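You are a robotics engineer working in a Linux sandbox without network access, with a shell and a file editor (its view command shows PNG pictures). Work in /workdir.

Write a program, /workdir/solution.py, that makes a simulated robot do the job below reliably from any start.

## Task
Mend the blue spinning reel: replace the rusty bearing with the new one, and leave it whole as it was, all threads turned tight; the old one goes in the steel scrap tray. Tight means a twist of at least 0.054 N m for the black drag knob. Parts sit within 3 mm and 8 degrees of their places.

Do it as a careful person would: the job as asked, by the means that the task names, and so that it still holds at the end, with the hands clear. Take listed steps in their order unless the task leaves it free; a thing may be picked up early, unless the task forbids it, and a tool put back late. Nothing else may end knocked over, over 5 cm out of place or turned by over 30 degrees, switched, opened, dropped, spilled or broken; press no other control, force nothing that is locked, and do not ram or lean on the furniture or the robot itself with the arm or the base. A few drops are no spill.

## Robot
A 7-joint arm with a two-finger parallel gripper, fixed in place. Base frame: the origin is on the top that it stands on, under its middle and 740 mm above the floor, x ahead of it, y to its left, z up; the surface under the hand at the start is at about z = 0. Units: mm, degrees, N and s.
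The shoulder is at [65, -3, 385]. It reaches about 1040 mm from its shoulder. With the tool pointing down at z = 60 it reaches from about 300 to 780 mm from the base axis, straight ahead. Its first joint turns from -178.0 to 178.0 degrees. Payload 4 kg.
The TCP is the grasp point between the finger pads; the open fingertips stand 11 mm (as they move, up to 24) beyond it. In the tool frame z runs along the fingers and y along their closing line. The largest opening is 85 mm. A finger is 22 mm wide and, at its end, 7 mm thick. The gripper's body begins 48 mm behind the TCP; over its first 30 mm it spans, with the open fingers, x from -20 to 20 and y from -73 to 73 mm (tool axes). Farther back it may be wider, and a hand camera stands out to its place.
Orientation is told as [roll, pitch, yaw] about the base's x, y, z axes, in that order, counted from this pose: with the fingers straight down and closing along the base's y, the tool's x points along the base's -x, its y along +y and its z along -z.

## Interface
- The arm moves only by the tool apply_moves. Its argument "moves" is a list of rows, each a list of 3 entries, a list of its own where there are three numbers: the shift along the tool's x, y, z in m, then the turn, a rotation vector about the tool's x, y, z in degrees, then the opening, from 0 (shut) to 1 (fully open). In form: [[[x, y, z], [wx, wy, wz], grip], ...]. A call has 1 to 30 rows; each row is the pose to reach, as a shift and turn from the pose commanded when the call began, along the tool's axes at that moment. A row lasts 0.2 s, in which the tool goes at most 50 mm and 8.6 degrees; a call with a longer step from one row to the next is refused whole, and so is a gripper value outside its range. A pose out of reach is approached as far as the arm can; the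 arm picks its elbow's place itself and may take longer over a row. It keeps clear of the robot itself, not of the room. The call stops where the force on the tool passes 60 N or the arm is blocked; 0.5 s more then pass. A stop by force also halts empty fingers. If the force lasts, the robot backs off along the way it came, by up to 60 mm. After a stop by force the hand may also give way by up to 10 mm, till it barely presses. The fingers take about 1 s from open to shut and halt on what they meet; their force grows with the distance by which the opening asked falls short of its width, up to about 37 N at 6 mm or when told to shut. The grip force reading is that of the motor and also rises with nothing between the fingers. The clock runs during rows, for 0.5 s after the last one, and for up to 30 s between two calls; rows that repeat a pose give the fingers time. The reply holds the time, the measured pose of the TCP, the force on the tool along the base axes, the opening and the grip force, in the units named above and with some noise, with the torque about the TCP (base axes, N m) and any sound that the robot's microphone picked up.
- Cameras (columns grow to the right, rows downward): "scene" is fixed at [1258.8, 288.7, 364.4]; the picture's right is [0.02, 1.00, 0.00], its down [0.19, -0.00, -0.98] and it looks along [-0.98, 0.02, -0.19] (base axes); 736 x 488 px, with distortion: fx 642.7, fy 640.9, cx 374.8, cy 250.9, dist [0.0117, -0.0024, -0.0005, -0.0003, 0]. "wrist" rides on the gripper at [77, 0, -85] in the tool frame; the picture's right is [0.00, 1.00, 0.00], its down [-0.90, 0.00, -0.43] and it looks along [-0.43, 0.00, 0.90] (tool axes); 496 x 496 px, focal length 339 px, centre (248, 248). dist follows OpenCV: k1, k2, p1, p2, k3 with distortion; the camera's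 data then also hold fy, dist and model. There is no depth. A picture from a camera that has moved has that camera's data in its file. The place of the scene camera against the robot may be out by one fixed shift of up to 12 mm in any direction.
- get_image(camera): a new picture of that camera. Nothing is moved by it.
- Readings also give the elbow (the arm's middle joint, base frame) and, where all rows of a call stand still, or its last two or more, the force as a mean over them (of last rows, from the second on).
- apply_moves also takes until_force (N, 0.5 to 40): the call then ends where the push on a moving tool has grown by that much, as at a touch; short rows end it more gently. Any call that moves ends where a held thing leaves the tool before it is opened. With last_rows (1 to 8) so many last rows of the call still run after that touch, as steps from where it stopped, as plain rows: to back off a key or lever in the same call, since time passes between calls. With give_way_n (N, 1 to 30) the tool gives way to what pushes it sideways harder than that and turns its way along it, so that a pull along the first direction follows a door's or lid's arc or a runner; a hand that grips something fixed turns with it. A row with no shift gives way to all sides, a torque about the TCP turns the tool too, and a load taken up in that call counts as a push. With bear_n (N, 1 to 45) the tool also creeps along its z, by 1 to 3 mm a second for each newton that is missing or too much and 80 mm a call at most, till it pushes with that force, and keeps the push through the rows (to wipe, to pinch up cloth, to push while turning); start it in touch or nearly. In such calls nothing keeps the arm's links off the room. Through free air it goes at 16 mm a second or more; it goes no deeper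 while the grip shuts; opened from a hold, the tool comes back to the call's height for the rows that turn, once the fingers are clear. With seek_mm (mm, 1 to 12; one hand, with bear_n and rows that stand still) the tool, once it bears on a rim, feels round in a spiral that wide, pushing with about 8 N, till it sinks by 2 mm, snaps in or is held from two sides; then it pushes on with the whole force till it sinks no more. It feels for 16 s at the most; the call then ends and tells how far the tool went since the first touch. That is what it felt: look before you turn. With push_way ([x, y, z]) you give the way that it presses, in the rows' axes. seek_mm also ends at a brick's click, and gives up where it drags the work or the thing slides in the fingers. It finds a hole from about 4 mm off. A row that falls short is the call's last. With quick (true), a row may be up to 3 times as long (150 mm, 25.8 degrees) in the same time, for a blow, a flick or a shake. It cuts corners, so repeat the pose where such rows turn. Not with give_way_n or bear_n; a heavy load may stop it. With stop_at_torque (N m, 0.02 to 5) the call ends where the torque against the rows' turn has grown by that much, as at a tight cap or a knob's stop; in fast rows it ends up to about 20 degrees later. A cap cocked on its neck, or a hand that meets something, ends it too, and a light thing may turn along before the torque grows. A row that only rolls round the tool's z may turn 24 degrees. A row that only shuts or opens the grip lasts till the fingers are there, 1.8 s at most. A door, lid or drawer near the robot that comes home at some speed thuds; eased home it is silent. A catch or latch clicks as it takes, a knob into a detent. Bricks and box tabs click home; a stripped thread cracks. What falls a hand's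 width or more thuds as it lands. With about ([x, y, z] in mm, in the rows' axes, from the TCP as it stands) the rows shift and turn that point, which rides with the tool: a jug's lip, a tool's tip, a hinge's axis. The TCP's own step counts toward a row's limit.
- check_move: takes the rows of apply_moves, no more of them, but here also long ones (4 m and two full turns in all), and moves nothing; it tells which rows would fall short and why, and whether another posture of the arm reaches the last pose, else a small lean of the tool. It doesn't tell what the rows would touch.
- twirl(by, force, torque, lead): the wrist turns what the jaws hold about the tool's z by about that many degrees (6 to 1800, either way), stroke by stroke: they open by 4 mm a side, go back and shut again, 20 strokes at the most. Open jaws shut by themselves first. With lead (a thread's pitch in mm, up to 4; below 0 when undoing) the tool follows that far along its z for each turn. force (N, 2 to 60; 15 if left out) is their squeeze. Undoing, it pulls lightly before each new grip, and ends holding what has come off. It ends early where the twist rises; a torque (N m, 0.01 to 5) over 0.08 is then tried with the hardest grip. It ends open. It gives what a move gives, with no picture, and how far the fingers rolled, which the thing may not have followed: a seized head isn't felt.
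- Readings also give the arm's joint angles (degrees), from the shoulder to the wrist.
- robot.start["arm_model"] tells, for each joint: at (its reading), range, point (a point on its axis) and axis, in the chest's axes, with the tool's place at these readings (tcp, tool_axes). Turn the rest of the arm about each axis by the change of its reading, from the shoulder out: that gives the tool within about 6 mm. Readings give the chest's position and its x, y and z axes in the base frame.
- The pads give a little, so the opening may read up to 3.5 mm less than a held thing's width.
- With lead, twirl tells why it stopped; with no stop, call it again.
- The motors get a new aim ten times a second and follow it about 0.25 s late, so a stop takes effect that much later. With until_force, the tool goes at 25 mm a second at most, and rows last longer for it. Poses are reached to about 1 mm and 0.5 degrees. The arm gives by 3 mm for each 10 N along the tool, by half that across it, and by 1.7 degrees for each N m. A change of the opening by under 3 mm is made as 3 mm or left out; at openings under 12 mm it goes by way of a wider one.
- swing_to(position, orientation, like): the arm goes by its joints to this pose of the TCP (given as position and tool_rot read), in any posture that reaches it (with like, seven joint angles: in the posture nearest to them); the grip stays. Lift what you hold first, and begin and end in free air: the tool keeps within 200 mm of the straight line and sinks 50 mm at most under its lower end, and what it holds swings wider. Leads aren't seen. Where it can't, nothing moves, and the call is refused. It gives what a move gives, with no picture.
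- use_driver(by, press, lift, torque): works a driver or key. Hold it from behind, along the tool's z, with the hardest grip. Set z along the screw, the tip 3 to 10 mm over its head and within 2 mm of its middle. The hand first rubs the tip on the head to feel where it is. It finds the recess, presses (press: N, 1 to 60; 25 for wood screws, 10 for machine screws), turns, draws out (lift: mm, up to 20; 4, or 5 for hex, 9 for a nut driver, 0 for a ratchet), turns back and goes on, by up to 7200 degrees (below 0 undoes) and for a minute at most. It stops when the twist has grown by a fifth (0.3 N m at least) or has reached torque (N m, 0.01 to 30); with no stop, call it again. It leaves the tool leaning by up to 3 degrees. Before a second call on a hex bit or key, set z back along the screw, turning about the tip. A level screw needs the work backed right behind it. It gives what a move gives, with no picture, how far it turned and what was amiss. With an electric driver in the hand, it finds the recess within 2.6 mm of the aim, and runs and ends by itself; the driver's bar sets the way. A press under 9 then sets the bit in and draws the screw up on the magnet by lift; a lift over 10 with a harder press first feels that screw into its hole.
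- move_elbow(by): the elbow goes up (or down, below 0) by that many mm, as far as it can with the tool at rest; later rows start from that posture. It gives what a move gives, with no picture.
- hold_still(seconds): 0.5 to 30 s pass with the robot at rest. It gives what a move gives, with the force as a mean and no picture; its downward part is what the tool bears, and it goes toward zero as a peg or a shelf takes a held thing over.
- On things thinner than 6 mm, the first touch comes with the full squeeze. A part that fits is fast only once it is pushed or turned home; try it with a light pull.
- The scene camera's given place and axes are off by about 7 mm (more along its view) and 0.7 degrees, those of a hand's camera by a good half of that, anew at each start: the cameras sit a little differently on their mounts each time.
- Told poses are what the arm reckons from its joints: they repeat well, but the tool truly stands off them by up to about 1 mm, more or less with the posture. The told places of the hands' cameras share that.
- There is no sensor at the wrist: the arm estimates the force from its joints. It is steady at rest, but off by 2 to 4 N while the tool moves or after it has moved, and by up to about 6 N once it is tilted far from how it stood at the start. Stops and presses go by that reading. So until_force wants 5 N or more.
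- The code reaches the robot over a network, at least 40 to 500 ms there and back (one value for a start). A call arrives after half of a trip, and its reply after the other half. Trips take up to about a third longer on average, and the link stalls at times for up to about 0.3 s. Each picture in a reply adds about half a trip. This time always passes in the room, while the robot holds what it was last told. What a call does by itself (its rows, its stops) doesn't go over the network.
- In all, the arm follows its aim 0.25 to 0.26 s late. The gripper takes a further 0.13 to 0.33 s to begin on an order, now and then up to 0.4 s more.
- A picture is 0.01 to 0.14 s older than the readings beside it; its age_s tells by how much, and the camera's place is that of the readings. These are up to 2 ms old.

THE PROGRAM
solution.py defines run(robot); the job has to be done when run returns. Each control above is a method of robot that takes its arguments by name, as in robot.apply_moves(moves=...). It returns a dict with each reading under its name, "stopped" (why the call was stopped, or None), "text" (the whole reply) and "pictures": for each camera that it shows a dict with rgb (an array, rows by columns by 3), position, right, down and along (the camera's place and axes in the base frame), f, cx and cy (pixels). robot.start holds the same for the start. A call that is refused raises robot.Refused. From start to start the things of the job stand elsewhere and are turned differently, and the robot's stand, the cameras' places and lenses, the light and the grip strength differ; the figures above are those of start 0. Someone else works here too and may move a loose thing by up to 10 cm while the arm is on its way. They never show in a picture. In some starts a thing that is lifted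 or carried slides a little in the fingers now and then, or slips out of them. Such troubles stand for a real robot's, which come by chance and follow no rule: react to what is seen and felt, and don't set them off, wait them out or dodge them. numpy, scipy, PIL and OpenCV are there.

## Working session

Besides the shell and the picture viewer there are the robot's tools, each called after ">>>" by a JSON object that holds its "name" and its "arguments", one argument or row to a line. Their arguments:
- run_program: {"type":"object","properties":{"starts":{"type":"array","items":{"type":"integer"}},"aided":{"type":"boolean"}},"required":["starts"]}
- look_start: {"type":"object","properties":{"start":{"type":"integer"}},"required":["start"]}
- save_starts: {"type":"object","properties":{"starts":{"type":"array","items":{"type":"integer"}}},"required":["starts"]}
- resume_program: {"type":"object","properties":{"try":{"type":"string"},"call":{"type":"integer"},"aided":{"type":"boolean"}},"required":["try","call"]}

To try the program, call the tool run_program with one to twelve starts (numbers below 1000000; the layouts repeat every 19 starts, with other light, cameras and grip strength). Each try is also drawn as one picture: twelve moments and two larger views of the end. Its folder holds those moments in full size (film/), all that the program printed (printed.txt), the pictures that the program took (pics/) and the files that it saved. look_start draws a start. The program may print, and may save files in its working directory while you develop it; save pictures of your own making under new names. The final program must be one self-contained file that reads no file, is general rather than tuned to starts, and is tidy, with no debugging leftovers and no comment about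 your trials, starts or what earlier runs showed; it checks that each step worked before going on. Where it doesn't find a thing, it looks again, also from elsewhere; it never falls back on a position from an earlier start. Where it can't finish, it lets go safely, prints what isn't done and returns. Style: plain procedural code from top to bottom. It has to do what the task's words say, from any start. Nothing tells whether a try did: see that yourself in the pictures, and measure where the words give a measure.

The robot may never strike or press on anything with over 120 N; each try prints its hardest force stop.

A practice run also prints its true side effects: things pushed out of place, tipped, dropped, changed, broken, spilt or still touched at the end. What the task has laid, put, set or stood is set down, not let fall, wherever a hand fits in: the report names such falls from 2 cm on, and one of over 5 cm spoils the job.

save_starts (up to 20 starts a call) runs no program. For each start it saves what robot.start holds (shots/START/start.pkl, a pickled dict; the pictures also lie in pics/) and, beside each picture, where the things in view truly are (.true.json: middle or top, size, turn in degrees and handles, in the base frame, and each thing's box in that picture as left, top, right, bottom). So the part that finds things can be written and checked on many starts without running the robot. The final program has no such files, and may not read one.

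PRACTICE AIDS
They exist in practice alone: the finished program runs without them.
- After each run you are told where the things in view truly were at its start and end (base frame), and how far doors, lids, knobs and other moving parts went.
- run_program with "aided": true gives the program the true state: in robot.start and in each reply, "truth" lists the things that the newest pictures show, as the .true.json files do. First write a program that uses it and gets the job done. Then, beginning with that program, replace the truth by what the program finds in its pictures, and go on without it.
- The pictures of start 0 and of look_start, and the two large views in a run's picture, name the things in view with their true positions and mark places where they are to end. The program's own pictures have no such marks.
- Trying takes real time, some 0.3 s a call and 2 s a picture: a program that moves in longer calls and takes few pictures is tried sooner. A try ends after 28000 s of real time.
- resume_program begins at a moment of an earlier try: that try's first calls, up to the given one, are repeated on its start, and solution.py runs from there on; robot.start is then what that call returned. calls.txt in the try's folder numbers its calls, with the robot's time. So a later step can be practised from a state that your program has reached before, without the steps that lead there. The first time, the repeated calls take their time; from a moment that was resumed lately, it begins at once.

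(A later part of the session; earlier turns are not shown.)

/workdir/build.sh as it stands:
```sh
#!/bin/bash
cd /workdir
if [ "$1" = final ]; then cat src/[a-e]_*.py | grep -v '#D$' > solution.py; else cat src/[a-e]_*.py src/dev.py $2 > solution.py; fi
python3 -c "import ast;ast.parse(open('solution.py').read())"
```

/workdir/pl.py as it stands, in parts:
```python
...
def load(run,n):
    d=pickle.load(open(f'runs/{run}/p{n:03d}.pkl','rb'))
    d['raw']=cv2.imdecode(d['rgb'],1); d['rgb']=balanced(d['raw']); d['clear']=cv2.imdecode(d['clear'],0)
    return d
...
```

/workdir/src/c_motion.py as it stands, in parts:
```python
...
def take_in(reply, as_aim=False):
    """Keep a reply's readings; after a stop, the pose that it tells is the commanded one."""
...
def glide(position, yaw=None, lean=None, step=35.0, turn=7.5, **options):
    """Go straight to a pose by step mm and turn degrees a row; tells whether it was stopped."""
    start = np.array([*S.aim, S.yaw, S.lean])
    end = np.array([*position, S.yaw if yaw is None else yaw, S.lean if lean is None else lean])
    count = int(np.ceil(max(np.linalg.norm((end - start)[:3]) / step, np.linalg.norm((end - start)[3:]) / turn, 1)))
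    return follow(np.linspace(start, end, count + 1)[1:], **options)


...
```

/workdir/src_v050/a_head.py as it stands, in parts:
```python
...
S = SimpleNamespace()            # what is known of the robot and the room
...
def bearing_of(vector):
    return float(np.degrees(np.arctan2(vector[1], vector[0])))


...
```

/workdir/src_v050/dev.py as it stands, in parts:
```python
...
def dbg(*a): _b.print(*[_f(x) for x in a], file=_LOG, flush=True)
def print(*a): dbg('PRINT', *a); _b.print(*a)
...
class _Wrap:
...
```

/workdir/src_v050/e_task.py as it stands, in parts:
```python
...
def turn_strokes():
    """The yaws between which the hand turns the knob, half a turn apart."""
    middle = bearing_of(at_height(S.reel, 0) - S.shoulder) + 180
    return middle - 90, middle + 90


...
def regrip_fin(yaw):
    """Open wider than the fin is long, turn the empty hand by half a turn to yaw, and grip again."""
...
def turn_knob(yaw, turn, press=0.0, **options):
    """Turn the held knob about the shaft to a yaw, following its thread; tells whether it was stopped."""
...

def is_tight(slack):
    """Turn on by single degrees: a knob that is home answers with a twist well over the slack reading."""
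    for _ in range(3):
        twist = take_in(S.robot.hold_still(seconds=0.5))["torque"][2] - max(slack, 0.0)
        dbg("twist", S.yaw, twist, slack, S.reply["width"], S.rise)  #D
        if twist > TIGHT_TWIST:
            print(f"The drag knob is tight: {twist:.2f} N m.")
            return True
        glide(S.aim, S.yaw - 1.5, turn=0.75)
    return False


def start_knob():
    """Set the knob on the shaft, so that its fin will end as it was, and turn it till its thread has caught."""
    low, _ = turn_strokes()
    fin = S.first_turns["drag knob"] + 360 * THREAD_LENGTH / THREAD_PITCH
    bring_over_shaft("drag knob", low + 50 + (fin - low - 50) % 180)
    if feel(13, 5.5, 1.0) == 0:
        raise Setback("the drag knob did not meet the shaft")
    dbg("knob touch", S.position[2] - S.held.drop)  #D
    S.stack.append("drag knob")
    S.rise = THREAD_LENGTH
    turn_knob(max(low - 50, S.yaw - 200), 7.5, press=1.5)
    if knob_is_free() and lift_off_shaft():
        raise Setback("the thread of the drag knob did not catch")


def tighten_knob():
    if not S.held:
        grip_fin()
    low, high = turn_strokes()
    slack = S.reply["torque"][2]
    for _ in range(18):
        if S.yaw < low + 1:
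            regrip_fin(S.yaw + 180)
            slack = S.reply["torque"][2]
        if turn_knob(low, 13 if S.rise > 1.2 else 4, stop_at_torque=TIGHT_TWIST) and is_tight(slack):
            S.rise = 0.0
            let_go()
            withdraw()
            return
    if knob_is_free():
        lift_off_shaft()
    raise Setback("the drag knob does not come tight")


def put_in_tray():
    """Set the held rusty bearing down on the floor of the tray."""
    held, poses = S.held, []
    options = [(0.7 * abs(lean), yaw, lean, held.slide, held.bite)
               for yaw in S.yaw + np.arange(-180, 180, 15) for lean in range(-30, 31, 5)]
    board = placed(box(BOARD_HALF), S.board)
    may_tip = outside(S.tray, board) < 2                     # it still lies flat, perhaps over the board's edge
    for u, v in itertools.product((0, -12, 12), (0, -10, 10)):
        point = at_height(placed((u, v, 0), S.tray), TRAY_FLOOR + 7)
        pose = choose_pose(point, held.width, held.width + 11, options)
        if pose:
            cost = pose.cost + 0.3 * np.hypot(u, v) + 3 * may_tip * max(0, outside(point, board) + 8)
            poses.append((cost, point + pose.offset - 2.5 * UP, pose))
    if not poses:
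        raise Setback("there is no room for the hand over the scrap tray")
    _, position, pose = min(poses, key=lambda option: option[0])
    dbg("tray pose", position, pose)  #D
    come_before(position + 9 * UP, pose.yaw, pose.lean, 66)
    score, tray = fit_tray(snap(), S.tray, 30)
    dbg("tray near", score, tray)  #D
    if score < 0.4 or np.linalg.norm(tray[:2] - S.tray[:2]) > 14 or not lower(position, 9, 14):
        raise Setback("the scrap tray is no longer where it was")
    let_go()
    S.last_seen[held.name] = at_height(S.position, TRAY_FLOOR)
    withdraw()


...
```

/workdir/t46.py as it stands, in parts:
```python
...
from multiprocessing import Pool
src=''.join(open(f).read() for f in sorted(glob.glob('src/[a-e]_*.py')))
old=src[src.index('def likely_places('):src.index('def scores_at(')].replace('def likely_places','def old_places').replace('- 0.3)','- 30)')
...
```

```bash
cd /workdir && cat > t48.py <<'EOF'
import glob,re,numpy as np
pat=re.compile(r"\. (\w+) (\d+) (\{.*?\})? ?([\d.]+) \(\d+\) \[(.*?)\] \[(.*?)\] F \[(.*?)\] Tz (\S+) w (\S+)")
slackw=[];slackT=[];rows=[];false=[]
for f in sorted(glob.glob('runs/*/log.txt')):
    L=open(f).read().split('\n')
    ends=[i for i,l in enumerate(L) if 'is tight' in l]
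    if not ends: continue
    e=ends[-1]; calls=[]
    for i,l in enumerate(L[:e]):
        m=pat.search(l)
        if m: calls.append(dict(i=i,kind=m[1],n=int(m[2]),opt=m[3] or '',yaw=float(m[6].split(',')[2]),T=float(m[8]),w=float(m[9]),stop=('>>' in L[i+1] and 'torque grew' in L[i+1])))
    first=[k for k,c in enumerate(calls) if 'stop_at_torque' in c['opt']]
    if not first: continue
    calls=calls[first[0]-1:]
    base=calls[0]['w'];bT=calls[0]['T']; seq=[]
    for k,c in enumerate(calls[1:],1):
        if c['n']==1 and c['w']<12: base=c['w'];bT=c['T']; seq=[]; continue
        if c['w']>12: continue
        seq.append((c,c['w']-base,c['T']-bT))
        if 'stop_at' in c['opt'] and not c['stop']: slackw.append(c['w']-base); slackT.append(c['T']-bT)
        if c['stop']: 
            later=any(d['w']>12 or ('stop_at' in d['opt']) for d in calls[k+1:])
            if later: false.append((f.split('/')[1],round(c['w']-base,2),round(c['T']-bT,2)))
    last=max(j for j,s in enumerate(seq) if s[0]['stop']) if any(s[0]['stop'] for s in seq) else 0
    print(f.split('/')[1].ljust(16),'base %.1f'%base,' | '.join('%7.1f dw %.1f dT %5.2f'%(c['yaw'],dw,dT) for c,dw,dT in seq[last:] if c['kind']=='hold_'))
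print(len(slackw),'slack dw',np.unique(np.round(slackw,1),return_counts=True))
print('slack dT',np.mean(slackT),np.std(slackT),np.percentile(slackT,[1,50,99,100]))
print(len(false),false)
EOF
python3 t48.py
```

```text
014_start13      base 6.5   173.0 dw 0.3 dT  0.18 |   172.4 dw 0.3 dT  0.42
015_start1       base 6.3   173.0 dw 0.6 dT  0.33
015_start10      base 6.3   172.5 dw 0.4 dT  0.10 |   171.7 dw 0.8 dT  0.33
015_start11      base 6.5   143.3 dw 0.0 dT  0.21 |   142.6 dw 0.3 dT  0.60
015_start15      base 6.4   146.7 dw 0.3 dT  0.16 |   145.9 dw 0.8 dT  0.62
015_start16      base 6.4   172.7 dw 0.3 dT  0.22 |   171.8 dw 0.8 dT  0.67
015_start2       base 6.4   143.0 dw 0.3 dT  0.42
015_start4       base 6.3   144.3 dw 0.6 dT  0.29 |   143.0 dw 0.9 dT  0.49
015_start5       base 6.4   112.2 dw 0.4 dT  0.31 |   111.4 dw 0.4 dT  0.73
015_start7       base 6.3   143.1 dw 0.6 dT  0.28 |   142.0 dw 1.0 dT  0.54
016_start0       base 6.4  -134.7 dw 0.3 dT  0.13 |  -135.4 dw 0.3 dT  0.52
016_start12      base 6.5  -133.0 dw 0.0 dT  0.23 |  -133.6 dw 0.3 dT  0.65
016_start14      base 6.5  -134.5 dw 0.3 dT  0.31
016_start15      base 6.4  -133.2 dw 0.3 dT  0.38 |  -133.8 dw 0.3 dT  0.66
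016_start16      base 6.4  -179.4 dw 0.3 dT  0.15 |  -180.0 dw 0.3 dT  0.39
016_start18      base 6.4  -179.3 dw 0.5 dT  0.23 |   179.9 dw 0.7 dT  0.57
016_start3       base 6.3  -133.6 dw 0.6 dT  0.09 |  -134.4 dw 0.6 dT  0.56
016_start6       base 6.5  -134.0 dw 0.3 dT  0.15 |  -134.6 dw 0.3 dT  0.51
016_start8       base 6.9  -178.1 dw 0.0 dT  0.13 |  -178.8 dw 0.0 dT  0.45
016_start9       base 6.4  -134.7 dw 0.4 dT  0.19 |  -135.3 dw 0.4 dT  0.58
018_start17      base 6.7  -134.8 dw 0.0 dT  0.44 |  -135.5 dw 0.0 dT  0.85
019_start13      base 6.5  -178.7 dw 0.3 dT  0.28 |  -179.7 dw 0.8 dT  0.57
019_start19      base 6.3  -150.5 dw 0.4 dT  0.45
019_start20      base 6.4  -179.8 dw 0.4 dT  0.37 |   179.7 dw 0.4 dT  0.72
019_start21      base 6.3  -132.7 dw 0.3 dT  0.15 |  -133.6 dw 0.3 dT  0.60
019_start22      base 6.5  -135.7 dw 0.0 dT  0.08 |  -136.3 dw 0.3 dT  0.55
019_start23      base 6.8  -133.9 dw 0.0 dT  0.18 |  -134.4 dw 0.0 dT  0.52
019_start24      base 6.4  -179.3 dw 0.0 dT  0.24 |   180.0 dw 0.3 dT  0.69
019_start25      base 6.3  -135.8 dw 0.4 dT  0.20 |  -136.7 dw 0.4 dT  0.50
019_start26      base 6.4  -133.9 dw 0.4 dT  0.09 |  -134.9 dw 0.8 dT  0.45
019_start28      base 6.4  -134.6 dw 0.3 dT  0.21 |  -135.3 dw 0.3 dT  0.55
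019_start32      base 6.5  -178.3 dw 0.3 dT  0.24 |  -179.0 dw 0.3 dT  0.71
019_start36      base 6.5  -133.8 dw 0.2 dT  0.23 |  -134.8 dw 0.7 dT  0.53
020_start27      base 6.5  -179.2 dw 0.3 dT  0.26 |  -180.0 dw 0.3 dT  0.71
020_start29      base 6.4  -179.3 dw 0.4 dT  0.27 |   179.9 dw 0.8 dT  0.52
020_start30      base 6.5  -132.7 dw 0.0 dT  0.12 |  -133.6 dw 0.3 dT  0.50
020_start31      base 6.5  -133.1 dw 0.3 dT  0.20 |  -133.9 dw 0.3 dT  0.75
020_start33      base 6.4  -133.0 dw 0.4 dT  0.12 |  -133.8 dw 0.4 dT  0.58
020_start34      base 6.4  -132.6 dw 0.5 dT  0.07 |  -133.5 dw 0.7 dT  0.51
020_start37      base 6.4   179.6 dw 0.4 dT  0.37 |   178.6 dw 0.8 dT  0.63
020_start38      base 6.5  -134.6 dw 0.2 dT  0.05 |  -135.3 dw 0.2 dT  0.51
020_start39      base 6.4  -179.1 dw 0.3 dT  0.26 |   179.9 dw 0.8 dT  0.44
020_start40      base 6.3  -133.5 dw 0.6 dT  0.24 |  -134.2 dw 0.6 dT  0.60
021_start42      base 6.4  -133.3 dw 0.3 dT  0.21 |  -133.8 dw 0.3 dT  0.63
021_start43      base 6.5  -179.1 dw 0.3 dT  0.33
021_start44      base 6.4  -132.7 dw 0.4 dT  0.05 |  -133.5 dw 0.8 dT  0.41
021_start45      base 6.5  -133.2 dw 0.3 dT  0.17 |  -134.0 dw 0.7 dT  0.38
021_start46      base 6.3  -179.2 dw 0.3 dT  0.20 |  -179.9 dw 0.3 dT  0.49
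021_start47      base 6.4  -134.0 dw 0.4 dT  0.14 |  -134.8 dw 0.4 dT  0.50
021_start51      base 6.4  -179.7 dw 0.4 dT  0.17 |   179.4 dw 0.8 dT  0.56
021_start54      base 6.2   178.9 dw 0.4 dT  0.16 |   178.2 dw 0.4 dT  0.42
021_start55      base 6.9  -128.1 dw -0.5 dT  0.14 |  -129.3 dw -0.5 dT  0.25 |  -130.9 dw 0.0 dT  0.37
021_start56      base 6.4  -179.6 dw 0.4 dT  0.17 |   179.4 dw 0.9 dT  0.35
021_start60      base 6.5  -134.1 dw 0.7 dT  0.27 |  -135.5 dw 1.1 dT  0.29 |  -136.7 dw 1.4 dT  0.36
021_start72      base 6.4  -132.4 dw 0.5 dT  0.08 |  -133.2 dw 0.5 dT  0.59
022_start48      base 6.4   179.6 dw 0.4 dT  0.29 |   179.0 dw 0.4 dT  0.56
022_start49      base 6.4  -132.8 dw 0.5 dT  0.06 |  -133.7 dw 0.7 dT  0.50
022_start50      base 6.4  -132.7 dw 0.4 dT  0.23 |  -133.3 dw 0.4 dT  0.52
022_start53      base 6.5  -133.0 dw 0.3 dT  0.15 |  -133.7 dw 0.3 dT  0.58
022_start57      base 6.5  -134.3 dw 0.3 dT  0.25 |  -134.8 dw 0.3 dT  0.61
022_start59      base 6.4  -132.8 dw 0.4 dT  0.23 |  -133.5 dw 0.4 dT  0.68
022_start70      base 6.3   179.9 dw 0.4 dT -0.07 |   179.2 dw 0.7 dT  0.30
022_start73      base 6.8   179.5 dw 0.0 dT  0.22 |   178.9 dw 0.0 dT  0.57
022_start75      base 6.5  -179.4 dw 0.3 dT  0.18 |   179.8 dw 0.3 dT  0.72
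022_start79      base 6.4  -133.6 dw 0.4 dT  0.37
022_start89      base 6.4  -178.9 dw 0.3 dT  0.21 |  -179.7 dw 0.6 dT  0.60
024_start66      base 6.3  -134.2 dw 0.4 dT  0.16 |  -135.1 dw 0.4 dT  0.41
025_start66      base 6.3  -134.8 dw 0.4 dT  0.22 |  -135.6 dw 0.4 dT  0.48
027_start97      base 6.5  -135.7 dw 0.8 dT  0.29 |  -136.9 dw 1.1 dT  0.38
029_start57      base 6.5  -134.5 dw 0.3 dT  0.18 |  -135.2 dw 0.3 dT  0.59
035_start97      base 6.5  -135.2 dw 0.3 dT  0.25 |  -136.4 dw 0.8 dT  0.47
044_start1004    base 6.4  -179.4 dw 0.5 dT  0.40
044_start125     base 6.3  -134.0 dw 0.3 dT  0.16 |  -135.1 dw 1.0 dT  0.41
044_start133     base 6.4  -134.9 dw 0.4 dT  0.13 |  -136.2 dw 0.8 dT  0.38
044_start134     base 6.3  -178.5 dw 0.4 dT  0.22 |  -179.2 dw 0.7 dT  0.62
044_start143     base 6.5   179.6 dw 0.3 dT  0.32
044_start146     base 6.3  -179.6 dw 0.3 dT  0.19 |   179.6 dw 1.0 dT  0.40
044_start170     base 6.5  -178.8 dw 0.3 dT  0.14 |  -179.6 dw 0.3 dT  0.58 |   179.3 dw 0.7 dT  0.90
044_start184     base 6.2  -179.8 dw 0.4 dT  0.42
044_start206     base 6.4   179.3 dw 0.4 dT  0.21 |   178.5 dw 0.4 dT  0.68
044_start210     base 6.8  -178.3 dw 0.0 dT  0.18 |  -179.0 dw 0.5 dT  0.65
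044_start225     base 6.4  -179.7 dw 0.4 dT  0.39
045_start189     base 6.5   179.2 dw 0.2 dT  0.36
047_start125     base 6.3  -133.9 dw 0.3 dT  0.19 |  -134.8 dw 1.0 dT  0.46 |  -136.0 dw 1.4 dT  0.65
900 slack dw (array([-6.4, -0.6, -0.5, -0.4, -0.3, -0.2,  0. ,  0.2,  0.3,  0.4,  0.6]), array([  1,   3,  10,   9,  26,   1, 822,   1,  11,  11,   5]))
slack dT 0.01098888888888889 0.09548484399159254 [-0.2201  0.01    0.23    0.32  ]
18 [('015_start15', 0.0, -0.12), ('015_start2', 0.0, 0.14), ('015_start2', 0.0, 0.08), ('016_start18', 0.0, 0.26), ('018_start17', -0.2, 0.2), ('020_start30', 0.0, 0.04), ('021_start54', -0.4, 0.29), ('021_start56', 0.0, 0.12), ('021_start56', 0.0, 0.11), ('021_start56', 0.0, 0.11), ('021_start56', 0.0, 0.12), ('022_start49', 0.0, 0.08), ('022_start49', 0.0, 0.23), ('024_start66', 0.0, 0.35), ('024_start66', 0.0, 0.22), ('024_start66', 0.0, 0.21), ('025_start66', 0.0, 0.24), ('044_start133', 0.0, 0.13)]
```

```bash
cd /workdir && cat > probe_knob2.py <<'EOF'
import numpy as np
A = {}
def wrap(a): return (a + 180) % 360 - 180
def show(tag, r):
    extra = [l for l in r['text'].split('\n') if not l.startswith(('time','position','tool_rot','contact_force','torque','width','grip_force','joint angles','elbow','chest','joints allow','mean force'))]
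    print(tag, 'aim %.1f lag %.2f T %.2f w %.1f Fz %.1f j7 %.0f' % (A['aim'], wrap(r['tool_rot'][2] - A['aim']), r['torque'][2], r['width'], r['contact_force'][2], r['joint angles'][6]), ' '.join(extra)[:150])
def truth(robot):
    for x in robot.get_image(camera='wrist').get('truth') or []:
        if 'knob' in x['name'] or 'spool' in x['name']: print('      ', x['name'], x['centre'], x['yaw'])
def turn(robot, by, step, grip=0, dz=0.0):
    n = int(np.ceil(abs(by) / step))
    r = robot.apply_moves(moves=[[[0, 0, dz * (i + 1) / n / 1000], [0, 0, by * (i + 1) / n], grip] for i in range(n)])
    A['aim'] -= by
    return r
def regrip(robot, back):
    turn(robot, 0.0001, 1, 46 / 85); turn(robot, -back, 13, 46 / 85); r = turn(robot, 0.0001, 1, 0); show('regrip', r)
def run(robot):
    A['aim'] = robot.start['tool_rot'][2]
    show('start', robot.start)
    for i in range(40): show('slack', turn(robot, 1.5, 0.75, 0, 1.5 / 360))
    regrip(robot, 180); truth(robot)
    show('fast', turn(robot, 190, 13, 0, 0.53))
    regrip(robot, 180); truth(robot)
    hits = 0
    for i in range(80):
        r = turn(robot, 1.5, 0.75); show('step', r)
        hits += r['torque'][2] > 0.45
        if hits in (1, 4, 7): truth(robot)
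        if hits >= 7: break
    show('open', turn(robot, 0.0001, 1, 46 / 85)); truth(robot)
EOF
cp probe_knob2.py solution.py
```

```text
(no output)
```

>>> {"name": "resume_program", "arguments": {
  "try": "051_start519",
  "call": 333,
  "aided": true
}}

```text
start 519: the program ran to its end; ended at 786 s after 82 calls; force stops 0; side effects: none; picture: runs/054_start519/film.png
truly, at the start (base frame, mm): new bearing middle [619.0, 327.0, 18.0], turned 10.0 degrees; spool with green line middle [477.0, 244.0, 148.0], turned 45.0 degrees; black drag knob middle [477.0, 244.0, 177.0], turned 45.0 degrees; scrap top [711.0, 288.0, 18.0], turned -79.0 degrees; spinning reel leaflet middle [329.0, 476.0, 133.0], turned 56.0 degrees; blue spinning reel middle [439.0, 234.0, 94.0], turned 45.0 degrees; reel service board middle [481.0, 226.0, 7.0], turned 45.0 degrees
truly, at the end (base frame, mm): spool with green line middle [478.0, 244.0, 148.0], turned 45.0 degrees; black drag knob middle [479.0, 244.0, 177.0], turned 48.0 degrees; rusty bearing middle [709.0, 290.0, 22.0], turned 105.0 degrees; scrap top [712.0, 288.0, 18.0], turned -80.0 degrees; blue spinning reel middle [440.0, 235.0, 94.0], turned 45.0 degrees; reel service board middle [482.0, 227.0, 7.0], turned 45.0 degrees; spinning reel leaflet middle [329.0, 476.0, 133.0], turned 56.0 degrees; steel scrap tray middle [712.0, 288.0, 24.0], turned -80.0 degrees
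93.3 lag -0.20 T 0.02 w 6.5 Fz 1.4 j7 -100 
slack aim 91.8 lag -0.10 T -0.06 w 6.5 Fz 0.9 j7 -101 
slack aim 90.3 lag 0.10 T -0.04 w 6.5 Fz 0.7 j7 -102 
slack aim 88.8 lag -0.20 T 0.09 w 6.5 Fz -0.1 j7 -104 
regrip aim 268.8 lag -0.20 T 0.04 w 6.5 Fz 0.4 j7 42 
       spool with green line [478.0, 245.0, 148.0] 45.0
       black drag knob [478.0, 244.0, 178.0] -91.0
fast aim 78.8 lag -0.30 T -0.08 w 6.5 Fz 0.7 j7 -112 
regrip aim 258.8 lag -0.20 T -0.19 w 6.5 Fz 0.5 j7 34 
       spool with green line [478.0, 245.0, 148.0] 45.0
       black drag knob [478.0, 244.0, 177.0] 79.0
step aim 257.3 lag 0.00 T -0.09 w 6.5 Fz 0.5 j7 33 
step aim 255.8 lag -0.10 T -0.12 w 6.5 Fz 0.0 j7 32 
step aim 254.3 lag 0.10 T 0.07 w 6.5 Fz -1.2 j7 31 
step aim 252.8 lag -0.10 T 0.10 w 6.5 Fz 0.6 j7 29 
step aim 251.3 lag 0.10 T -0.02 w 6.5 Fz 0.1 j7 28 
step aim 249.8 lag -0.10 T 0.01 w 6.5 Fz 0.0 j7 27 
step aim 248.3 lag 0.10 T 0.07 w 6.5 Fz -0.2 j7 26 
step aim 246.8 lag -0.10 T 0.10 w 6.5 Fz 0.6 j7 25 
step aim 245.3 lag -0.10 T 0.23 w 6.5 Fz 0.2 j7 24 
step aim 243.8 lag -0.10 T 0.31 w 6.5 Fz 0.1 j7 22 
step aim 242.3 lag -0.20 T 0.23 w 6.5 Fz 1.2 j7 21 
step aim 240.8 lag 0.30 T 0.26 w 6.5 Fz -0.1 j7 20 
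step aim 239.3 lag 0.20 T 0.28 w 6.5 Fz 0.9 j7 19 
step aim 237.8 lag 0.20 T 0.31 w 6.5 Fz -1.0 j7 18 
step aim 236.3 lag 0.00 T 0.34 w 6.8 Fz 1.4 j7 16 
step aim 234.8 lag -0.10 T 0.26 w 6.8 Fz 1.3 j7 15 
step aim 233.3 lag -0.10 T 0.06 w 6.8 Fz 0.8 j7 14 
step aim 231.8 lag -0.10 T 0.13 w 6.8 Fz 0.1 j7 13 
step aim 230.3 lag 0.00 T -0.07 w 6.8 Fz 0.9 j7 12 
step aim 228.8 lag 0.00 T 0.10 w 6.5 Fz 0.3 j7 10 
step aim 227.3 lag 0.20 T 0.19 w 6.8 Fz -0.4 j7 9 
step aim 225.8 lag 1.00 T 0.52 w 6.8 Fz 1.0 j7 9 
       spool with green line [478.0, 244.0, 148.0] 45.0
       black drag knob [479.0, 244.0, 177.0] 48.0
step aim 224.3 lag 1.40 T 0.57 w 7.3 Fz 0.9 j7 8 
step aim 222.8 lag 1.70 T 0.83 w 7.6 Fz 0.9 j7 7 
step aim 221.3 lag 1.40 T 0.99 w 8.4 Fz 2.1 j7 5 
       spool with green line [478.0, 244.0, 148.0] 45.0
       black drag knob [479.0, 244.0, 177.0] 48.0
step aim 219.8 lag 1.50 T 1.00 w 9.2 Fz 0.7 j7 4 
step aim 218.3 lag 1.50 T 1.01 w 9.7 Fz -0.1 j7 3 
step aim 216.8 lag 1.60 T 1.14 w 10.0 Fz 1.4 j7 2 
       spool with green line [478.0, 244.0, 148.0] 45.0
       black drag knob [479.0, 244.0, 177.0] 48.0
open aim 216.8 lag 0.00 T 0.09 w 45.6 Fz 0.8 j7 1 
       spool with green line [478.0, 244.0, 148.0] 45.0
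       black drag knob [479.0, 244.0, 177.0] 48.0
```

```bash
cd /workdir && cp final_v050.py solution.py && cmp solution.py final_v050.py && echo restored; cat runs/054_start519/printed.txt
```

```text
restored
start aim 148.8 lag 0.00 T 0.38 w 6.5 Fz 0.9 j7 -55 
slack aim 147.3 lag 0.10 T 0.10 w 6.5 Fz 0.2 j7 -56 
slack aim 145.8 lag -0.20 T -0.03 w 6.5 Fz 0.1 j7 -57 
slack aim 144.3 lag -0.10 T -0.14 w 6.5 Fz 1.0 j7 -59 
slack aim 142.8 lag 0.00 T -0.16 w 6.5 Fz -0.3 j7 -60 
slack aim 141.3 lag 0.10 T -0.06 w 6.5 Fz 0.4 j7 -61 
slack aim 139.8 lag -0.10 T 0.02 w 6.5 Fz 2.0 j7 -62 
slack aim 138.3 lag -0.10 T 0.15 w 6.5 Fz -0.1 j7 -63 
slack aim 136.8 lag 0.00 T 0.03 w 6.5 Fz 1.0 j7 -65 
slack aim 135.3 lag 0.10 T 0.00 w 6.5 Fz 0.8 j7 -66 
slack aim 133.8 lag -0.20 T 0.07 w 6.5 Fz -0.1 j7 -67 
slack aim 132.3 lag 0.00 T -0.01 w 6.5 Fz 0.6 j7 -68 
slack aim 130.8 lag 0.10 T -0.04 w 6.5 Fz 0.2 j7 -69 
slack aim 129.3 lag -0.20 T 0.04 w 6.5 Fz 1.1 j7 -71 
slack aim 127.8 lag 0.00 T 0.01 w 6.5 Fz 0.3 j7 -72 
slack aim 126.3 lag 0.10 T 0.00 w 6.5 Fz -0.1 j7 -73 
slack aim 124.8 lag -0.20 T 0.08 w 6.5 Fz 1.0 j7 -74 
slack aim 123.3 lag 0.00 T -0.01 w 6.5 Fz -0.3 j7 -76 
slack aim 121.8 lag -0.10 T 0.04 w 6.5 Fz 0.0 j7 -77 
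slack aim 120.3 lag 0.00 T -0.03 w 6.5 Fz -0.3 j7 -78 
slack aim 118.8 lag -0.20 T 0.09 w 6.5 Fz 0.7 j7 -79 
slack aim 117.3 lag -0.10 T 0.16 w 6.5 Fz 0.3 j7 -80 
slack aim 115.8 lag 0.10 T 0.04 w 6.5 Fz 1.7 j7 -82 
slack aim 114.3 lag -0.10 T 0.18 w 6.5 Fz 0.9 j7 -83 
slack aim 112.8 lag 0.00 T 0.09 w 6.5 Fz 0.2 j7 -84 
slack aim 111.3 lag 0.10 T 0.02 w 6.5 Fz 0.9 j7 -85 
slack aim 109.8 lag -0.20 T -0.05 w 6.5 Fz 1.0 j7 -87 
slack aim 108.3 lag 0.00 T 0.05 w 6.5 Fz 1.2 j7 -88 
slack aim 106.8 lag 0.10 T -0.06 w 6.5 Fz -0.4 j7 -89 
slack aim 105.3 lag 0.00 T 0.00 w 6.5 Fz 1.2 j7 -90 
slack aim 103.8 lag 0.10 T 0.04 w 6.5 Fz 1.3 j7 -91 
slack aim 102.3 lag 0.10 T 0.04 w 6.5 Fz 0.6 j7 -93 
slack aim 100.8 lag -0.10 T 0.05 w 6.5 Fz 0.7 j7 -94 
slack aim 99.3 lag -0.10 T -0.01 w 6.5 Fz 0.0 j7 -95 
slack aim 97.8 lag 0.00 T -0.06 w 6.5 Fz 0.7 j7 -96 
slack aim 96.3 lag 0.20 T -0.01 w 6.5 Fz 0.0 j7 -98 
slack aim 94.8 lag -0.30 T -0.04 w 6.5 Fz -0.2 j7 -99 
slack aim 93.3 lag -0.20 T 0.02 w 6.5 Fz 1.4 j7 -100 
slack aim 91.8 lag -0.10 T -0.06 w 6.5 Fz 0.9 j7 -101 
slack aim 90.3 lag 0.10 T -0.04 w 6.5 Fz 0.7 j7 -102 
slack aim 88.8 lag -0.20 T 0.09 w 6.5 Fz -0.1 j7 -104 
regrip aim 268.8 lag -0.20 T 0.04 w 6.5 Fz 0.4 j7 42 
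       spool with green line [478.0, 245.0, 148.0] 45.0
       black drag knob [478.0, 244.0, 178.0] -91.0
fast aim 78.8 lag -0.30 T -0.08 w 6.5 Fz 0.7 j7 -112 
regrip aim 258.8 lag -0.20 T -0.19 w 6.5 Fz 0.5 j7 34 
       spool with green line [478.0, 245.0, 148.0] 45.0
       black drag knob [478.0, 244.0, 177.0] 79.0
step aim 257.3 lag 0.00 T -0.09 w 6.5 Fz 0.5 j7 33 
step aim 255.8 lag -0.10 T -0.12 w 6.5 Fz 0.0 j7 32 
step aim 254.3 lag 0.10 T 0.07 w 6.5 Fz -1.2 j7 31 
step aim 252.8 lag -0.10 T 0.10 w 6.5 Fz 0.6 j7 29 
step aim 251.3 lag 0.10 T -0.02 w 6.5 Fz 0.1 j7 28 
step aim 249.8 lag -0.10 T 0.01 w 6.5 Fz 0.0 j7 27 
step aim 248.3 lag 0.10 T 0.07 w 6.5 Fz -0.2 j7 26 
step aim 246.8 lag -0.10 T 0.10 w 6.5 Fz 0.6 j7 25 
step aim 245.3 lag -0.10 T 0.23 w 6.5 Fz 0.2 j7 24 
step aim 243.8 lag -0.10 T 0.31 w 6.5 Fz 0.1 j7 22 
step aim 242.3 lag -0.20 T 0.23 w 6.5 Fz 1.2 j7 21 
step aim 240.8 lag 0.30 T 0.26 w 6.5 Fz -0.1 j7 20 
step aim 239.3 lag 0.20 T 0.28 w 6.5 Fz 0.9 j7 19 
step aim 237.8 lag 0.20 T 0.31 w 6.5 Fz -1.0 j7 18 
step aim 236.3 lag 0.00 T 0.34 w 6.8 Fz 1.4 j7 16 
step aim 234.8 lag -0.10 T 0.26 w 6.8 Fz 1.3 j7 15 
step aim 233.3 lag -0.10 T 0.06 w 6.8 Fz 0.8 j7 14 
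step aim 231.8 lag -0.10 T 0.13 w 6.8 Fz 0.1 j7 13 
step aim 230.3 lag 0.00 T -0.07 w 6.8 Fz 0.9 j7 12 
step aim 228.8 lag 0.00 T 0.10 w 6.5 Fz 0.3 j7 10 
step aim 227.3 lag 0.20 T 0.19 w 6.8 Fz -0.4 j7 9 
step aim 225.8 lag 1.00 T 0.52 w 6.8 Fz 1.0 j7 9 
       spool with green line [478.0, 244.0, 148.0] 45.0
       black drag knob [479.0, 244.0, 177.0] 48.0
step aim 224.3 lag 1.40 T 0.57 w 7.3 Fz 0.9 j7 8 
step aim 222.8 lag 1.70 T 0.83 w 7.6 Fz 0.9 j7 7 
step aim 221.3 lag 1.40 T 0.99 w 8.4 Fz 2.1 j7 5 
       spool with green line [478.0, 244.0, 148.0] 45.0
       black drag knob [479.0, 244.0, 177.0] 48.0
step aim 219.8 lag 1.50 T 1.00 w 9.2 Fz 0.7 j7 4 
step aim 218.3 lag 1.50 T 1.01 w 9.7 Fz -0.1 j7 3 
step aim 216.8 lag 1.60 T 1.14 w 10.0 Fz 1.4 j7 2 
       spool with green line [478.0, 244.0, 148.0] 45.0
       black drag knob [479.0, 244.0, 177.0] 48.0
open aim 216.8 lag 0.00 T 0.09 w 45.6 Fz 0.8 j7 1 
       spool with green line [478.0, 244.0, 148.0] 45.0
       black drag knob [479.0, 244.0, 177.0] 48.0
```

```bash
cd /workdir && grep -n "TIGHT_TWIST\|slack" src/*.py && python3 - <<'EOF'
import glob,re
def sub(old,new):
    hits=[f for f in glob.glob('src/[a-e]_*.py') if old in open(f).read()]
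    assert len(hits)==1,(hits,old)
    s=open(hits[0]).read(); assert s.count(old)==1; open(hits[0],'w').write(s.replace(old,new))
f=[f for f in glob.glob('src/[a-e]_*.py') if 'def is_tight' in open(f).read()][0]
s=open(f).read(); a=s.index('def is_tight'); b=s.index('def start_knob'); print(s[a:b]); a2=s.index('def tighten_knob'); print(s[a2:s.index('def put_in_tray')])
EOF
```

```text
src/a_head.py:21:TIGHT_TWIST = 0.3                # N m; well over the 0.054 asked and over the reading's noise
src/e_task.py:367:def is_tight(slack):
src/e_task.py:368:    """Turn on by single degrees: a knob that is home answers with a twist well over the slack reading."""
src/e_task.py:370:        twist = take_in(S.robot.hold_still(seconds=0.5))["torque"][2] - max(slack, 0.0)
src/e_task.py:371:        dbg("twist", S.yaw, twist, slack, S.reply["width"], S.rise)  #D
src/e_task.py:372:        if twist > TIGHT_TWIST:
src/e_task.py:398:    slack = S.reply["torque"][2]
src/e_task.py:402:            slack = S.reply["torque"][2]
src/e_task.py:403:        if turn_knob(low, 13 if S.rise > 1.2 else 4, stop_at_torque=TIGHT_TWIST) and is_tight(slack):
def is_tight(slack):
    """Turn on by single degrees: a knob that is home answers with a twist well over the slack reading."""
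    for _ in range(3):
        twist = take_in(S.robot.hold_still(seconds=0.5))["torque"][2] - max(slack, 0.0)
        dbg("twist", S.yaw, twist, slack, S.reply["width"], S.rise)  #D
        if twist > TIGHT_TWIST:
            print(f"The drag knob is tight: {twist:.2f} N m.")
            return True
        glide(S.aim, S.yaw - 1.5, turn=0.75)
    return False



def tighten_knob():
    if not S.held:
        grip_fin()
    low, high = turn_strokes()
    slack = S.reply["torque"][2]
    for _ in range(18):
        if S.yaw < low + 1:
            regrip_fin(S.yaw + 180)
            slack = S.reply["torque"][2]
        if turn_knob(low, 13 if S.rise > 1.2 else 4, stop_at_torque=TIGHT_TWIST) and is_tight(slack):
            S.rise = 0.0
            let_go()
            withdraw()
            return
    if knob_is_free():
        lift_off_shaft()
    raise Setback("the drag knob does not come tight")
```

```bash
cd /workdir && python3 - <<'EOF'
import glob
def sub(old,new):
    hits=[f for f in glob.glob('src/[a-e]_*.py') if old in open(f).read()]
    assert len(hits)==1,(hits,old)
    s=open(hits[0]).read(); assert s.count(old)==1; open(hits[0],'w').write(s.replace(old,new))
s=open('src/e_task.py').read()
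old=s[s.index('def is_tight'):s.index('def start_knob')]
sub(old,'''def is_tight():
    """Turn on by a few degrees: a knob that is home does not follow, but holds the hand back and pries the jaws apart.

    The arm's give and the opening tell that more surely than the torque, whose reading drifts.
    """
    width = S.reply["width"]
    for _ in range(5):
        glide(S.aim, S.yaw - 1.5, turn=0.75)
        held_back = wrap(bearing_of(S.axes[:, 1]) - 90 - S.yaw)
        pried = np.degrees((S.reply["width"] - width) / FINGER_WIDTH)
        dbg("twist", S.yaw, held_back, pried, S.reply["torque"][2], S.rise)  #D
        if held_back + pried > 2.2:
            print(f"The drag knob is tight: it stays {held_back + pried:.1f} degrees behind the hand's turn, "
                  f"and the twist reads {S.reply['torque'][2]:.2f} N m.")
            return True
    return False


''')
sub('''    low, high = turn_strokes()
    slack = S.reply["torque"][2]
    for _ in range(18):
        if S.yaw < low + 1:
            regrip_fin(S.yaw + 180)
            slack = S.reply["torque"][2]
        if turn_knob(low, 13 if S.rise > 1.2 else 4, stop_at_torque=TIGHT_TWIST) and is_tight(slack):
''','''    low, _ = turn_strokes()
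    for _ in range(24):
        if S.yaw < low + 1:
            regrip_fin(S.yaw + 180)
        if turn_knob(low, 13 if S.rise > 1.2 else 4, stop_at_torque=TIGHT_TWIST) and is_tight():
''')
sub('''TIGHT_TWIST = 0.3                # N m; well over the 0.054 asked and over the reading's noise
''','''TIGHT_TWIST = 0.3                # N m; well over the 0.054 asked, which the arm cannot feel
FINGER_WIDTH = 22.0
''')
EOF
cat > res.py <<'EOF'

def run(robot):
    st = {'point': [[60.0, 0.0, -128.3], [59.0, -5.3, 0.0]]}
    S.__dict__.clear()
    S.__dict__.update(robot=_Wrap(robot), grip=0.0, held=None, camera_error=np.zeros(6), shoulder=np.array(SHOULDER),
        links=np.array([420.788, 314.354, 309.7]), board=None, reel=np.array([477.9, 244.5, 45.0]), tray=None, tray_is_stale=False, blocked=[], places={}, last_seen={},
        parked_at={}, failed_grips=[], entry=None, first_turns={}, lost=None, rise=0.8, stack=["new bearing", "click gear", "spool", "drag knob"])
    take_in(robot.start, as_aim=True)
    S.held = SimpleNamespace(name="drag knob", width=6.5, drop=S.position[2] - 169.8, square=True, lean=0.0, slide=0.0, bite=3.0, hold=10.8, offset=np.zeros(3))
    for _ in range(4):
        print("slack knob called tight:", is_tight())
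    global TIGHT_TWIST
    TIGHT_TWIST = 0.15
    tighten_knob()
    for x in robot.get_image(camera='wrist').get('truth') or []:
        if 'knob' in x['name'] or 'spool' in x['name']: print(x['name'], x['centre'], x['yaw'])
EOF
python3 - <<'EOF'
import pickle,numpy as np
st=pickle.load(open('/workdir/shots/%d/start.pkl'%(519%19),'rb')); j=np.array(st['arm_model']['point'])+st['chest position']
open('/workdir/res.py','a').write('SHOULDER = %r\n'%[float(j[0][0]),float(j[0][1]),float(j[1][2])])
EOF
tail -1 res.py; ./build.sh dev res.py
```

```text
SHOULDER = [60.2, -0.2, 384.8]
```

>>> {"name": "resume_program", "arguments": {
  "try": "051_start519",
  "call": 333,
  "aided": true
}}

```text
start 519: the program crashed; ended at 772 s after 59 calls; force stops 0; side effects: drag knob is still touched; picture: runs/055_start519/film.png
truly, at the start (base frame, mm): new bearing middle [619.0, 327.0, 18.0], turned 10.0 degrees; spool with green line middle [477.0, 244.0, 148.0], turned 45.0 degrees; black drag knob middle [477.0, 244.0, 177.0], turned 45.0 degrees; scrap top [711.0, 288.0, 18.0], turned -79.0 degrees; spinning reel leaflet middle [329.0, 476.0, 133.0], turned 56.0 degrees; blue spinning reel middle [439.0, 234.0, 94.0], turned 45.0 degrees; reel service board middle [481.0, 226.0, 7.0], turned 45.0 degrees
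truly, at the end (base frame, mm): spool with green line middle [478.0, 245.0, 148.0], turned 45.0 degrees; black drag knob middle [478.0, 244.0, 177.0], turned 48.0 degrees; rusty bearing middle [709.0, 290.0, 22.0], turned 105.0 degrees; scrap top [711.0, 288.0, 18.0], turned -79.0 degrees; blue spinning reel middle [440.0, 235.0, 94.0], turned 45.0 degrees; reel service board middle [482.0, 227.0, 7.0], turned 45.0 degrees; spinning reel leaflet middle [329.0, 476.0, 133.0], turned 56.0 degrees; steel scrap tray middle [711.0, 288.0, 24.0], turned -79.0 degrees
slack knob called tight: False
slack knob called tight: False
slack knob called tight: False
slack knob called tight: False
Traceback (most recent call last):
  File "solution.py", line 1730, in run
    tighten_knob()
    ~~~~~~~~~~~~^^
  File "solution.py", line 1485, in tighten_knob
    if turn_knob(low, 13 if S.rise > 1.2 else 4, stop_at_torque=TIGHT_TWIST) and is_tight():
       ~~~~~~~~~^^^^^^^^^^^^^^^^^^^^^^^^^^^^^^^^^^^^^^^^^^^^^^^^^^^^^^^^^^^^
  File "solution.py", line 1362, in turn_knob
    stopped = follow(np.array(way), **options)
  File "solution.py", line 570, in follow
    return any(send(poses[first:first + 30], **options) for first in range(0, len(poses), 30))
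  File "solution.py", line 570, in <genexpr>
    return any(send(poses[first:first + 30], **options) for first in range(0, len(poses), 30))
               ~~~~^^^^^^^^^^^^^^^^^^^^^^^^^^^^^^^^^^^^
  File "solution.py", line 564, in send
    return bool(take_in(reply)["stopped"])
                ~~~~~~~^^^^^^^
  File "solution.py", line 550, in take_in
    raise Setback(f"the {S.lost} slipped out of the fingers")
<run_path>.Setback: the drag knob slipped out of the fingers
```

```bash
cd /workdir && ./build.sh final && python3 lint.py; diff final_v050.py solution.py; grep -h "twist\|>>" runs/055_start519/log.txt | cut -c1-110
```

```text
unused local rise fit_face
unused local corners tray_balls
unused local z tray_balls
unused local top choose_pose
unused local true misses
unused local value likely_places
unused local fit_at slanted_lie
unused local spread slanted_lie
unused local z turn_knob
unused local shaft turn_knob
unused []
S attrs not initialised ['__dict__', 'aim', 'aim_axes', 'axes', 'lean', 'position', 'reply', 'yaw']
long lines []
21c21,22
< TIGHT_TWIST = 0.3                # N m; well over the 0.054 asked and over the reading's noise
---
> TIGHT_TWIST = 0.3                # N m; well over the 0.054 asked, which the arm cannot feel
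> FINGER_WIDTH = 22.0
1421,1427c1422,1428
< def is_tight(slack):
<     """Turn on by single degrees: a knob that is home answers with a twist well over the slack reading."""
<     for _ in range(3):
<         twist = take_in(S.robot.hold_still(seconds=0.5))["torque"][2] - max(slack, 0.0)
<         if twist > TIGHT_TWIST:
<             print(f"The drag knob is tight: {twist:.2f} N m.")
<             return True
---
> def is_tight():
>     """Turn on by a few degrees: a knob that is home does not follow, but holds the hand back and pries the jaws apart.
> 
>     The arm's give and the opening tell that more surely than the torque, whose reading drifts.
>     """
>     width = S.reply["width"]
>     for _ in range(5):
1428a1430,1435
>         held_back = wrap(bearing_of(S.axes[:, 1]) - 90 - S.yaw)
>         pried = np.degrees((S.reply["width"] - width) / FINGER_WIDTH)
>         if held_back + pried > 2.2:
>             print(f"The drag knob is tight: it stays {held_back + pried:.1f} degrees behind the hand's turn, "
>                   f"and the twist reads {S.reply['torque'][2]:.2f} N m.")
>             return True
1449,1451c1456,1457
<     low, high = turn_strokes()
<     slack = S.reply["torque"][2]
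<     for _ in range(18):
---
>     low, _ = turn_strokes()
>     for _ in range(24):
1454,1455c1460
<             slack = S.reply["torque"][2]
<         if turn_knob(low, 13 if S.rise > 1.2 else 4, stop_at_torque=TIGHT_TWIST) and is_tight(slack):
---
>         if turn_knob(low, 13 if S.rise > 1.2 else 4, stop_at_torque=TIGHT_TWIST) and is_tight():
twist 147.30 0.10 0.00 0.10 0.80
twist 145.80 -0.20 0.00 -0.03 0.80
twist 144.30 -0.10 0.00 -0.14 0.80
twist 142.80 0.00 0.00 -0.16 0.80
twist 141.30 0.10 0.00 -0.06 0.80
twist 139.80 -0.10 0.00 0.02 0.80
twist 138.30 -0.10 0.00 0.15 0.80
twist 136.80 0.00 0.00 0.03 0.80
twist 135.30 0.10 0.00 0.00 0.80
twist 133.80 -0.20 0.00 0.07 0.80
twist 132.30 0.00 0.00 -0.01 0.80
twist 130.80 0.10 0.00 -0.04 0.80
twist 129.30 -0.20 0.00 0.04 0.80
twist 127.80 0.00 0.00 0.01 0.80
twist 126.30 0.10 0.00 0.00 0.80
twist 124.80 -0.20 0.00 0.08 0.80
twist 123.30 0.00 0.00 -0.01 0.80
twist 121.80 -0.10 0.00 0.04 0.80
twist 120.30 0.00 0.00 -0.03 0.80
twist 118.80 -0.20 0.00 0.09 0.80
     >> stopped in row 3: the torque grew by the amount asked; the commanded pose is now the measured one
twist 294.80 0.20 0.00 0.04 0.79
twist 293.30 -0.00 0.00 0.02 0.79
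twist 291.80 0.20 0.00 0.01 0.79
twist 290.30 0.20 0.00 0.01 0.79
twist 288.80 0.10 0.00 -0.05 0.79
     >> stopped in row 4: the torque grew by the amount asked; the commanded pose is now the measured one
twist 284.10 0.50 0.00 0.07 0.78
twist 282.60 0.20 0.00 -0.07 0.78
twist 281.10 0.40 0.00 -0.02 0.78
twist 279.60 0.30 0.00 -0.08 0.78
twist 278.10 0.30 0.00 0.01 0.78
     >> stopped in row 3: the torque grew by the amount asked; the commanded pose is now the measured one
twist 274.90 0.20 0.00 -0.02 0.78
twist 273.40 0.30 0.00 0.05 0.78
twist 271.90 0.00 0.00 -0.11 0.78
twist 270.40 0.00 0.00 0.06 0.78
twist 268.90 0.20 0.00 -0.02 0.78
     >> stopped in row 3: the torque grew by the amount asked; the commanded pose is now the measured one
twist 151.30 0.10 0.00 0.15 0.46
twist 149.80 0.30 0.00 0.15 0.46
twist 148.30 0.40 0.00 0.16 0.46
twist 146.80 0.20 0.00 0.05 0.46
twist 145.30 0.30 0.00 0.12 0.46
     >> stopped in row 8: the torque grew by the amount asked; the commanded pose is now the measured one
twist 279.00 0.10 0.00 0.04 0.33
twist 277.50 0.20 0.00 0.14 0.33
twist 276.00 0.40 0.00 0.16 0.33
twist 274.50 0.10 0.00 0.12 0.33
twist 273.00 0.20 0.00 0.19 0.33
     >> stopped in row 28: the held thing left the tool; the commanded pose is now the measured one
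```

```bash
cd /workdir && tail -42 runs/055_start519/log.txt | grep -v "^twist" | cut -c1-200
```

```text
     >> stopped in row 3: the torque grew by the amount asked; the commanded pose is now the measured one
   . apply 2  724.10 (113) [477.8, 244.0, 202.0] [-0.1, -0.2, -84.9] F [-0.7, 1.4, -1.0] Tz -0.02 w 6.50 j [14, -25, 48]
   . apply 2  725.50 (117) [477.8, 244.0, 202.0] [-0.1, -0.2, -86.3] F [0.1, 2.1, 0.5] Tz 0.05 w 6.50 j [15, -24, 46]
   . apply 2  726.70 (120) [477.7, 244.0, 202.0] [-0.2, -0.2, -88.1] F [0.2, 1.3, 0.9] Tz -0.11 w 6.50 j [15, -24, 45]
   . apply 2  728.00 (123) [477.7, 244.0, 202.0] [-0.2, -0.2, -89.6] F [0.1, 1.6, 0.1] Tz 0.06 w 6.50 j [15, -24, 44]
   . apply 2  729.30 (126) [477.7, 244.0, 202.0] [-0.2, -0.2, -90.9] F [-0.4, 1.3, 0.2] Tz -0.02 w 6.50 j [16, -23, 43]
   . apply 30 {'stop_at_torque': 0.15} 736.60 (152) [477.4, 244.6, 201.6] [-0.1, -0.2, 155.7] F [-1.2, 4.0, 0.8] Tz -0.21 w 6.50 j [35, 7, -49]
   . apply 9 {'stop_at_torque': 0.15} 738.00 (157) [477.4, 244.6, 201.6] [-0.1, -0.2, 152.8] F [-1.9, 2.0, 0.8] Tz 0.06 w 6.50 j [35, 8, -52]
     >> stopped in row 3: the torque grew by the amount asked; the commanded pose is now the measured one
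   . apply 2  739.30 (161) [477.4, 244.7, 201.6] [-0.1, -0.2, 151.4] F [-0.1, 1.7, 0.1] Tz 0.15 w 6.50 j [36, 8, -53]
   . apply 2  740.60 (164) [477.4, 244.7, 201.6] [-0.1, -0.1, 150.1] F [-0.8, 0.8, 0.4] Tz 0.15 w 6.50 j [36, 9, -54]
   . apply 2  741.90 (168) [477.4, 244.7, 201.6] [-0.1, -0.1, 148.7] F [0.5, 0.8, -0.7] Tz 0.16 w 6.50 j [36, 9, -55]
   . apply 2  743.30 (172) [477.4, 244.7, 201.6] [-0.1, -0.1, 147.0] F [-0.3, 0.7, 1.0] Tz 0.05 w 6.50 j [36, 10, -56]
   . apply 2  744.50 (176) [477.4, 244.7, 201.6] [-0.1, -0.1, 145.6] F [-0.4, 0.6, 1.8] Tz 0.12 w 6.50 j [37, 10, -57]
   . apply 8 {'stop_at_torque': 0.15} 747.80 (185) [477.5, 244.9, 201.5] [-0.1, -0.1, 120.6] F [0.1, 1.3, 0.3] Tz 0.17 w 6.50 j [41, 17, -78]
   . apply 1  749.80 (188) [477.5, 244.9, 201.5] [-0.1, -0.1, 120.6] F [-0.2, 1.3, 0.1] Tz 0.17 w 45.90 j [41, 17, -78]
   . apply 14  753.60 (191) [477.9, 244.4, 201.5] [0.2, -0.1, -59.3] F [1.1, 1.1, 0.2] Tz -0.01 w 45.90 j [10, -32, 68]
   . apply 1  755.70 (194) [477.9, 244.4, 201.6] [0.2, -0.1, -59.4] F [0.7, 0.6, 0.2] Tz 0.02 w 6.50 j [11, -32, 68]
   . apply 30 {'stop_at_torque': 0.15} 758.00 (201) [477.9, 244.4, 201.6] [0.2, -0.1, -79.5] F [0.3, 0.3, 1.0] Tz -0.01 w 6.50 j [14, -26, 52]
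     >> stopped in row 8: the torque grew by the amount asked; the commanded pose is now the measured one
   . apply 2  759.40 (203) [477.9, 244.4, 201.6] [0.2, -0.1, -80.9] F [0.9, 0.6, 0.9] Tz 0.04 w 6.50 j [14, -26, 50]
   . apply 2  760.80 (207) [477.9, 244.4, 201.6] [0.2, -0.1, -82.3] F [0.7, 1.6, 0.2] Tz 0.14 w 6.50 j [14, -26, 49]
   . apply 2  762.00 (209) [477.9, 244.4, 201.6] [0.2, -0.1, -83.6] F [-0.2, 1.6, 1.1] Tz 0.16 w 6.50 j [14, -25, 48]
   . apply 2  763.30 (212) [477.9, 244.4, 201.6] [0.2, -0.1, -85.4] F [0.4, 0.4, 0.0] Tz 0.12 w 6.50 j [15, -25, 47]
   . apply 2  764.70 (215) [477.9, 244.4, 201.5] [0.2, -0.1, -86.8] F [1.3, 1.6, 0.7] Tz 0.19 w 6.50 j [15, -24, 46]
   . apply 30 {'stop_at_torque': 0.15} 771.40 (236) [481.6, 244.0, 208.6] [-0.3, 0.6, 170.1] F [0.1, 1.4, 1.6] Tz -0.04 w 0.00 j [32, 4, -38]
     >> stopped in row 28: the held thing left the tool; the commanded pose is now the measured one
```

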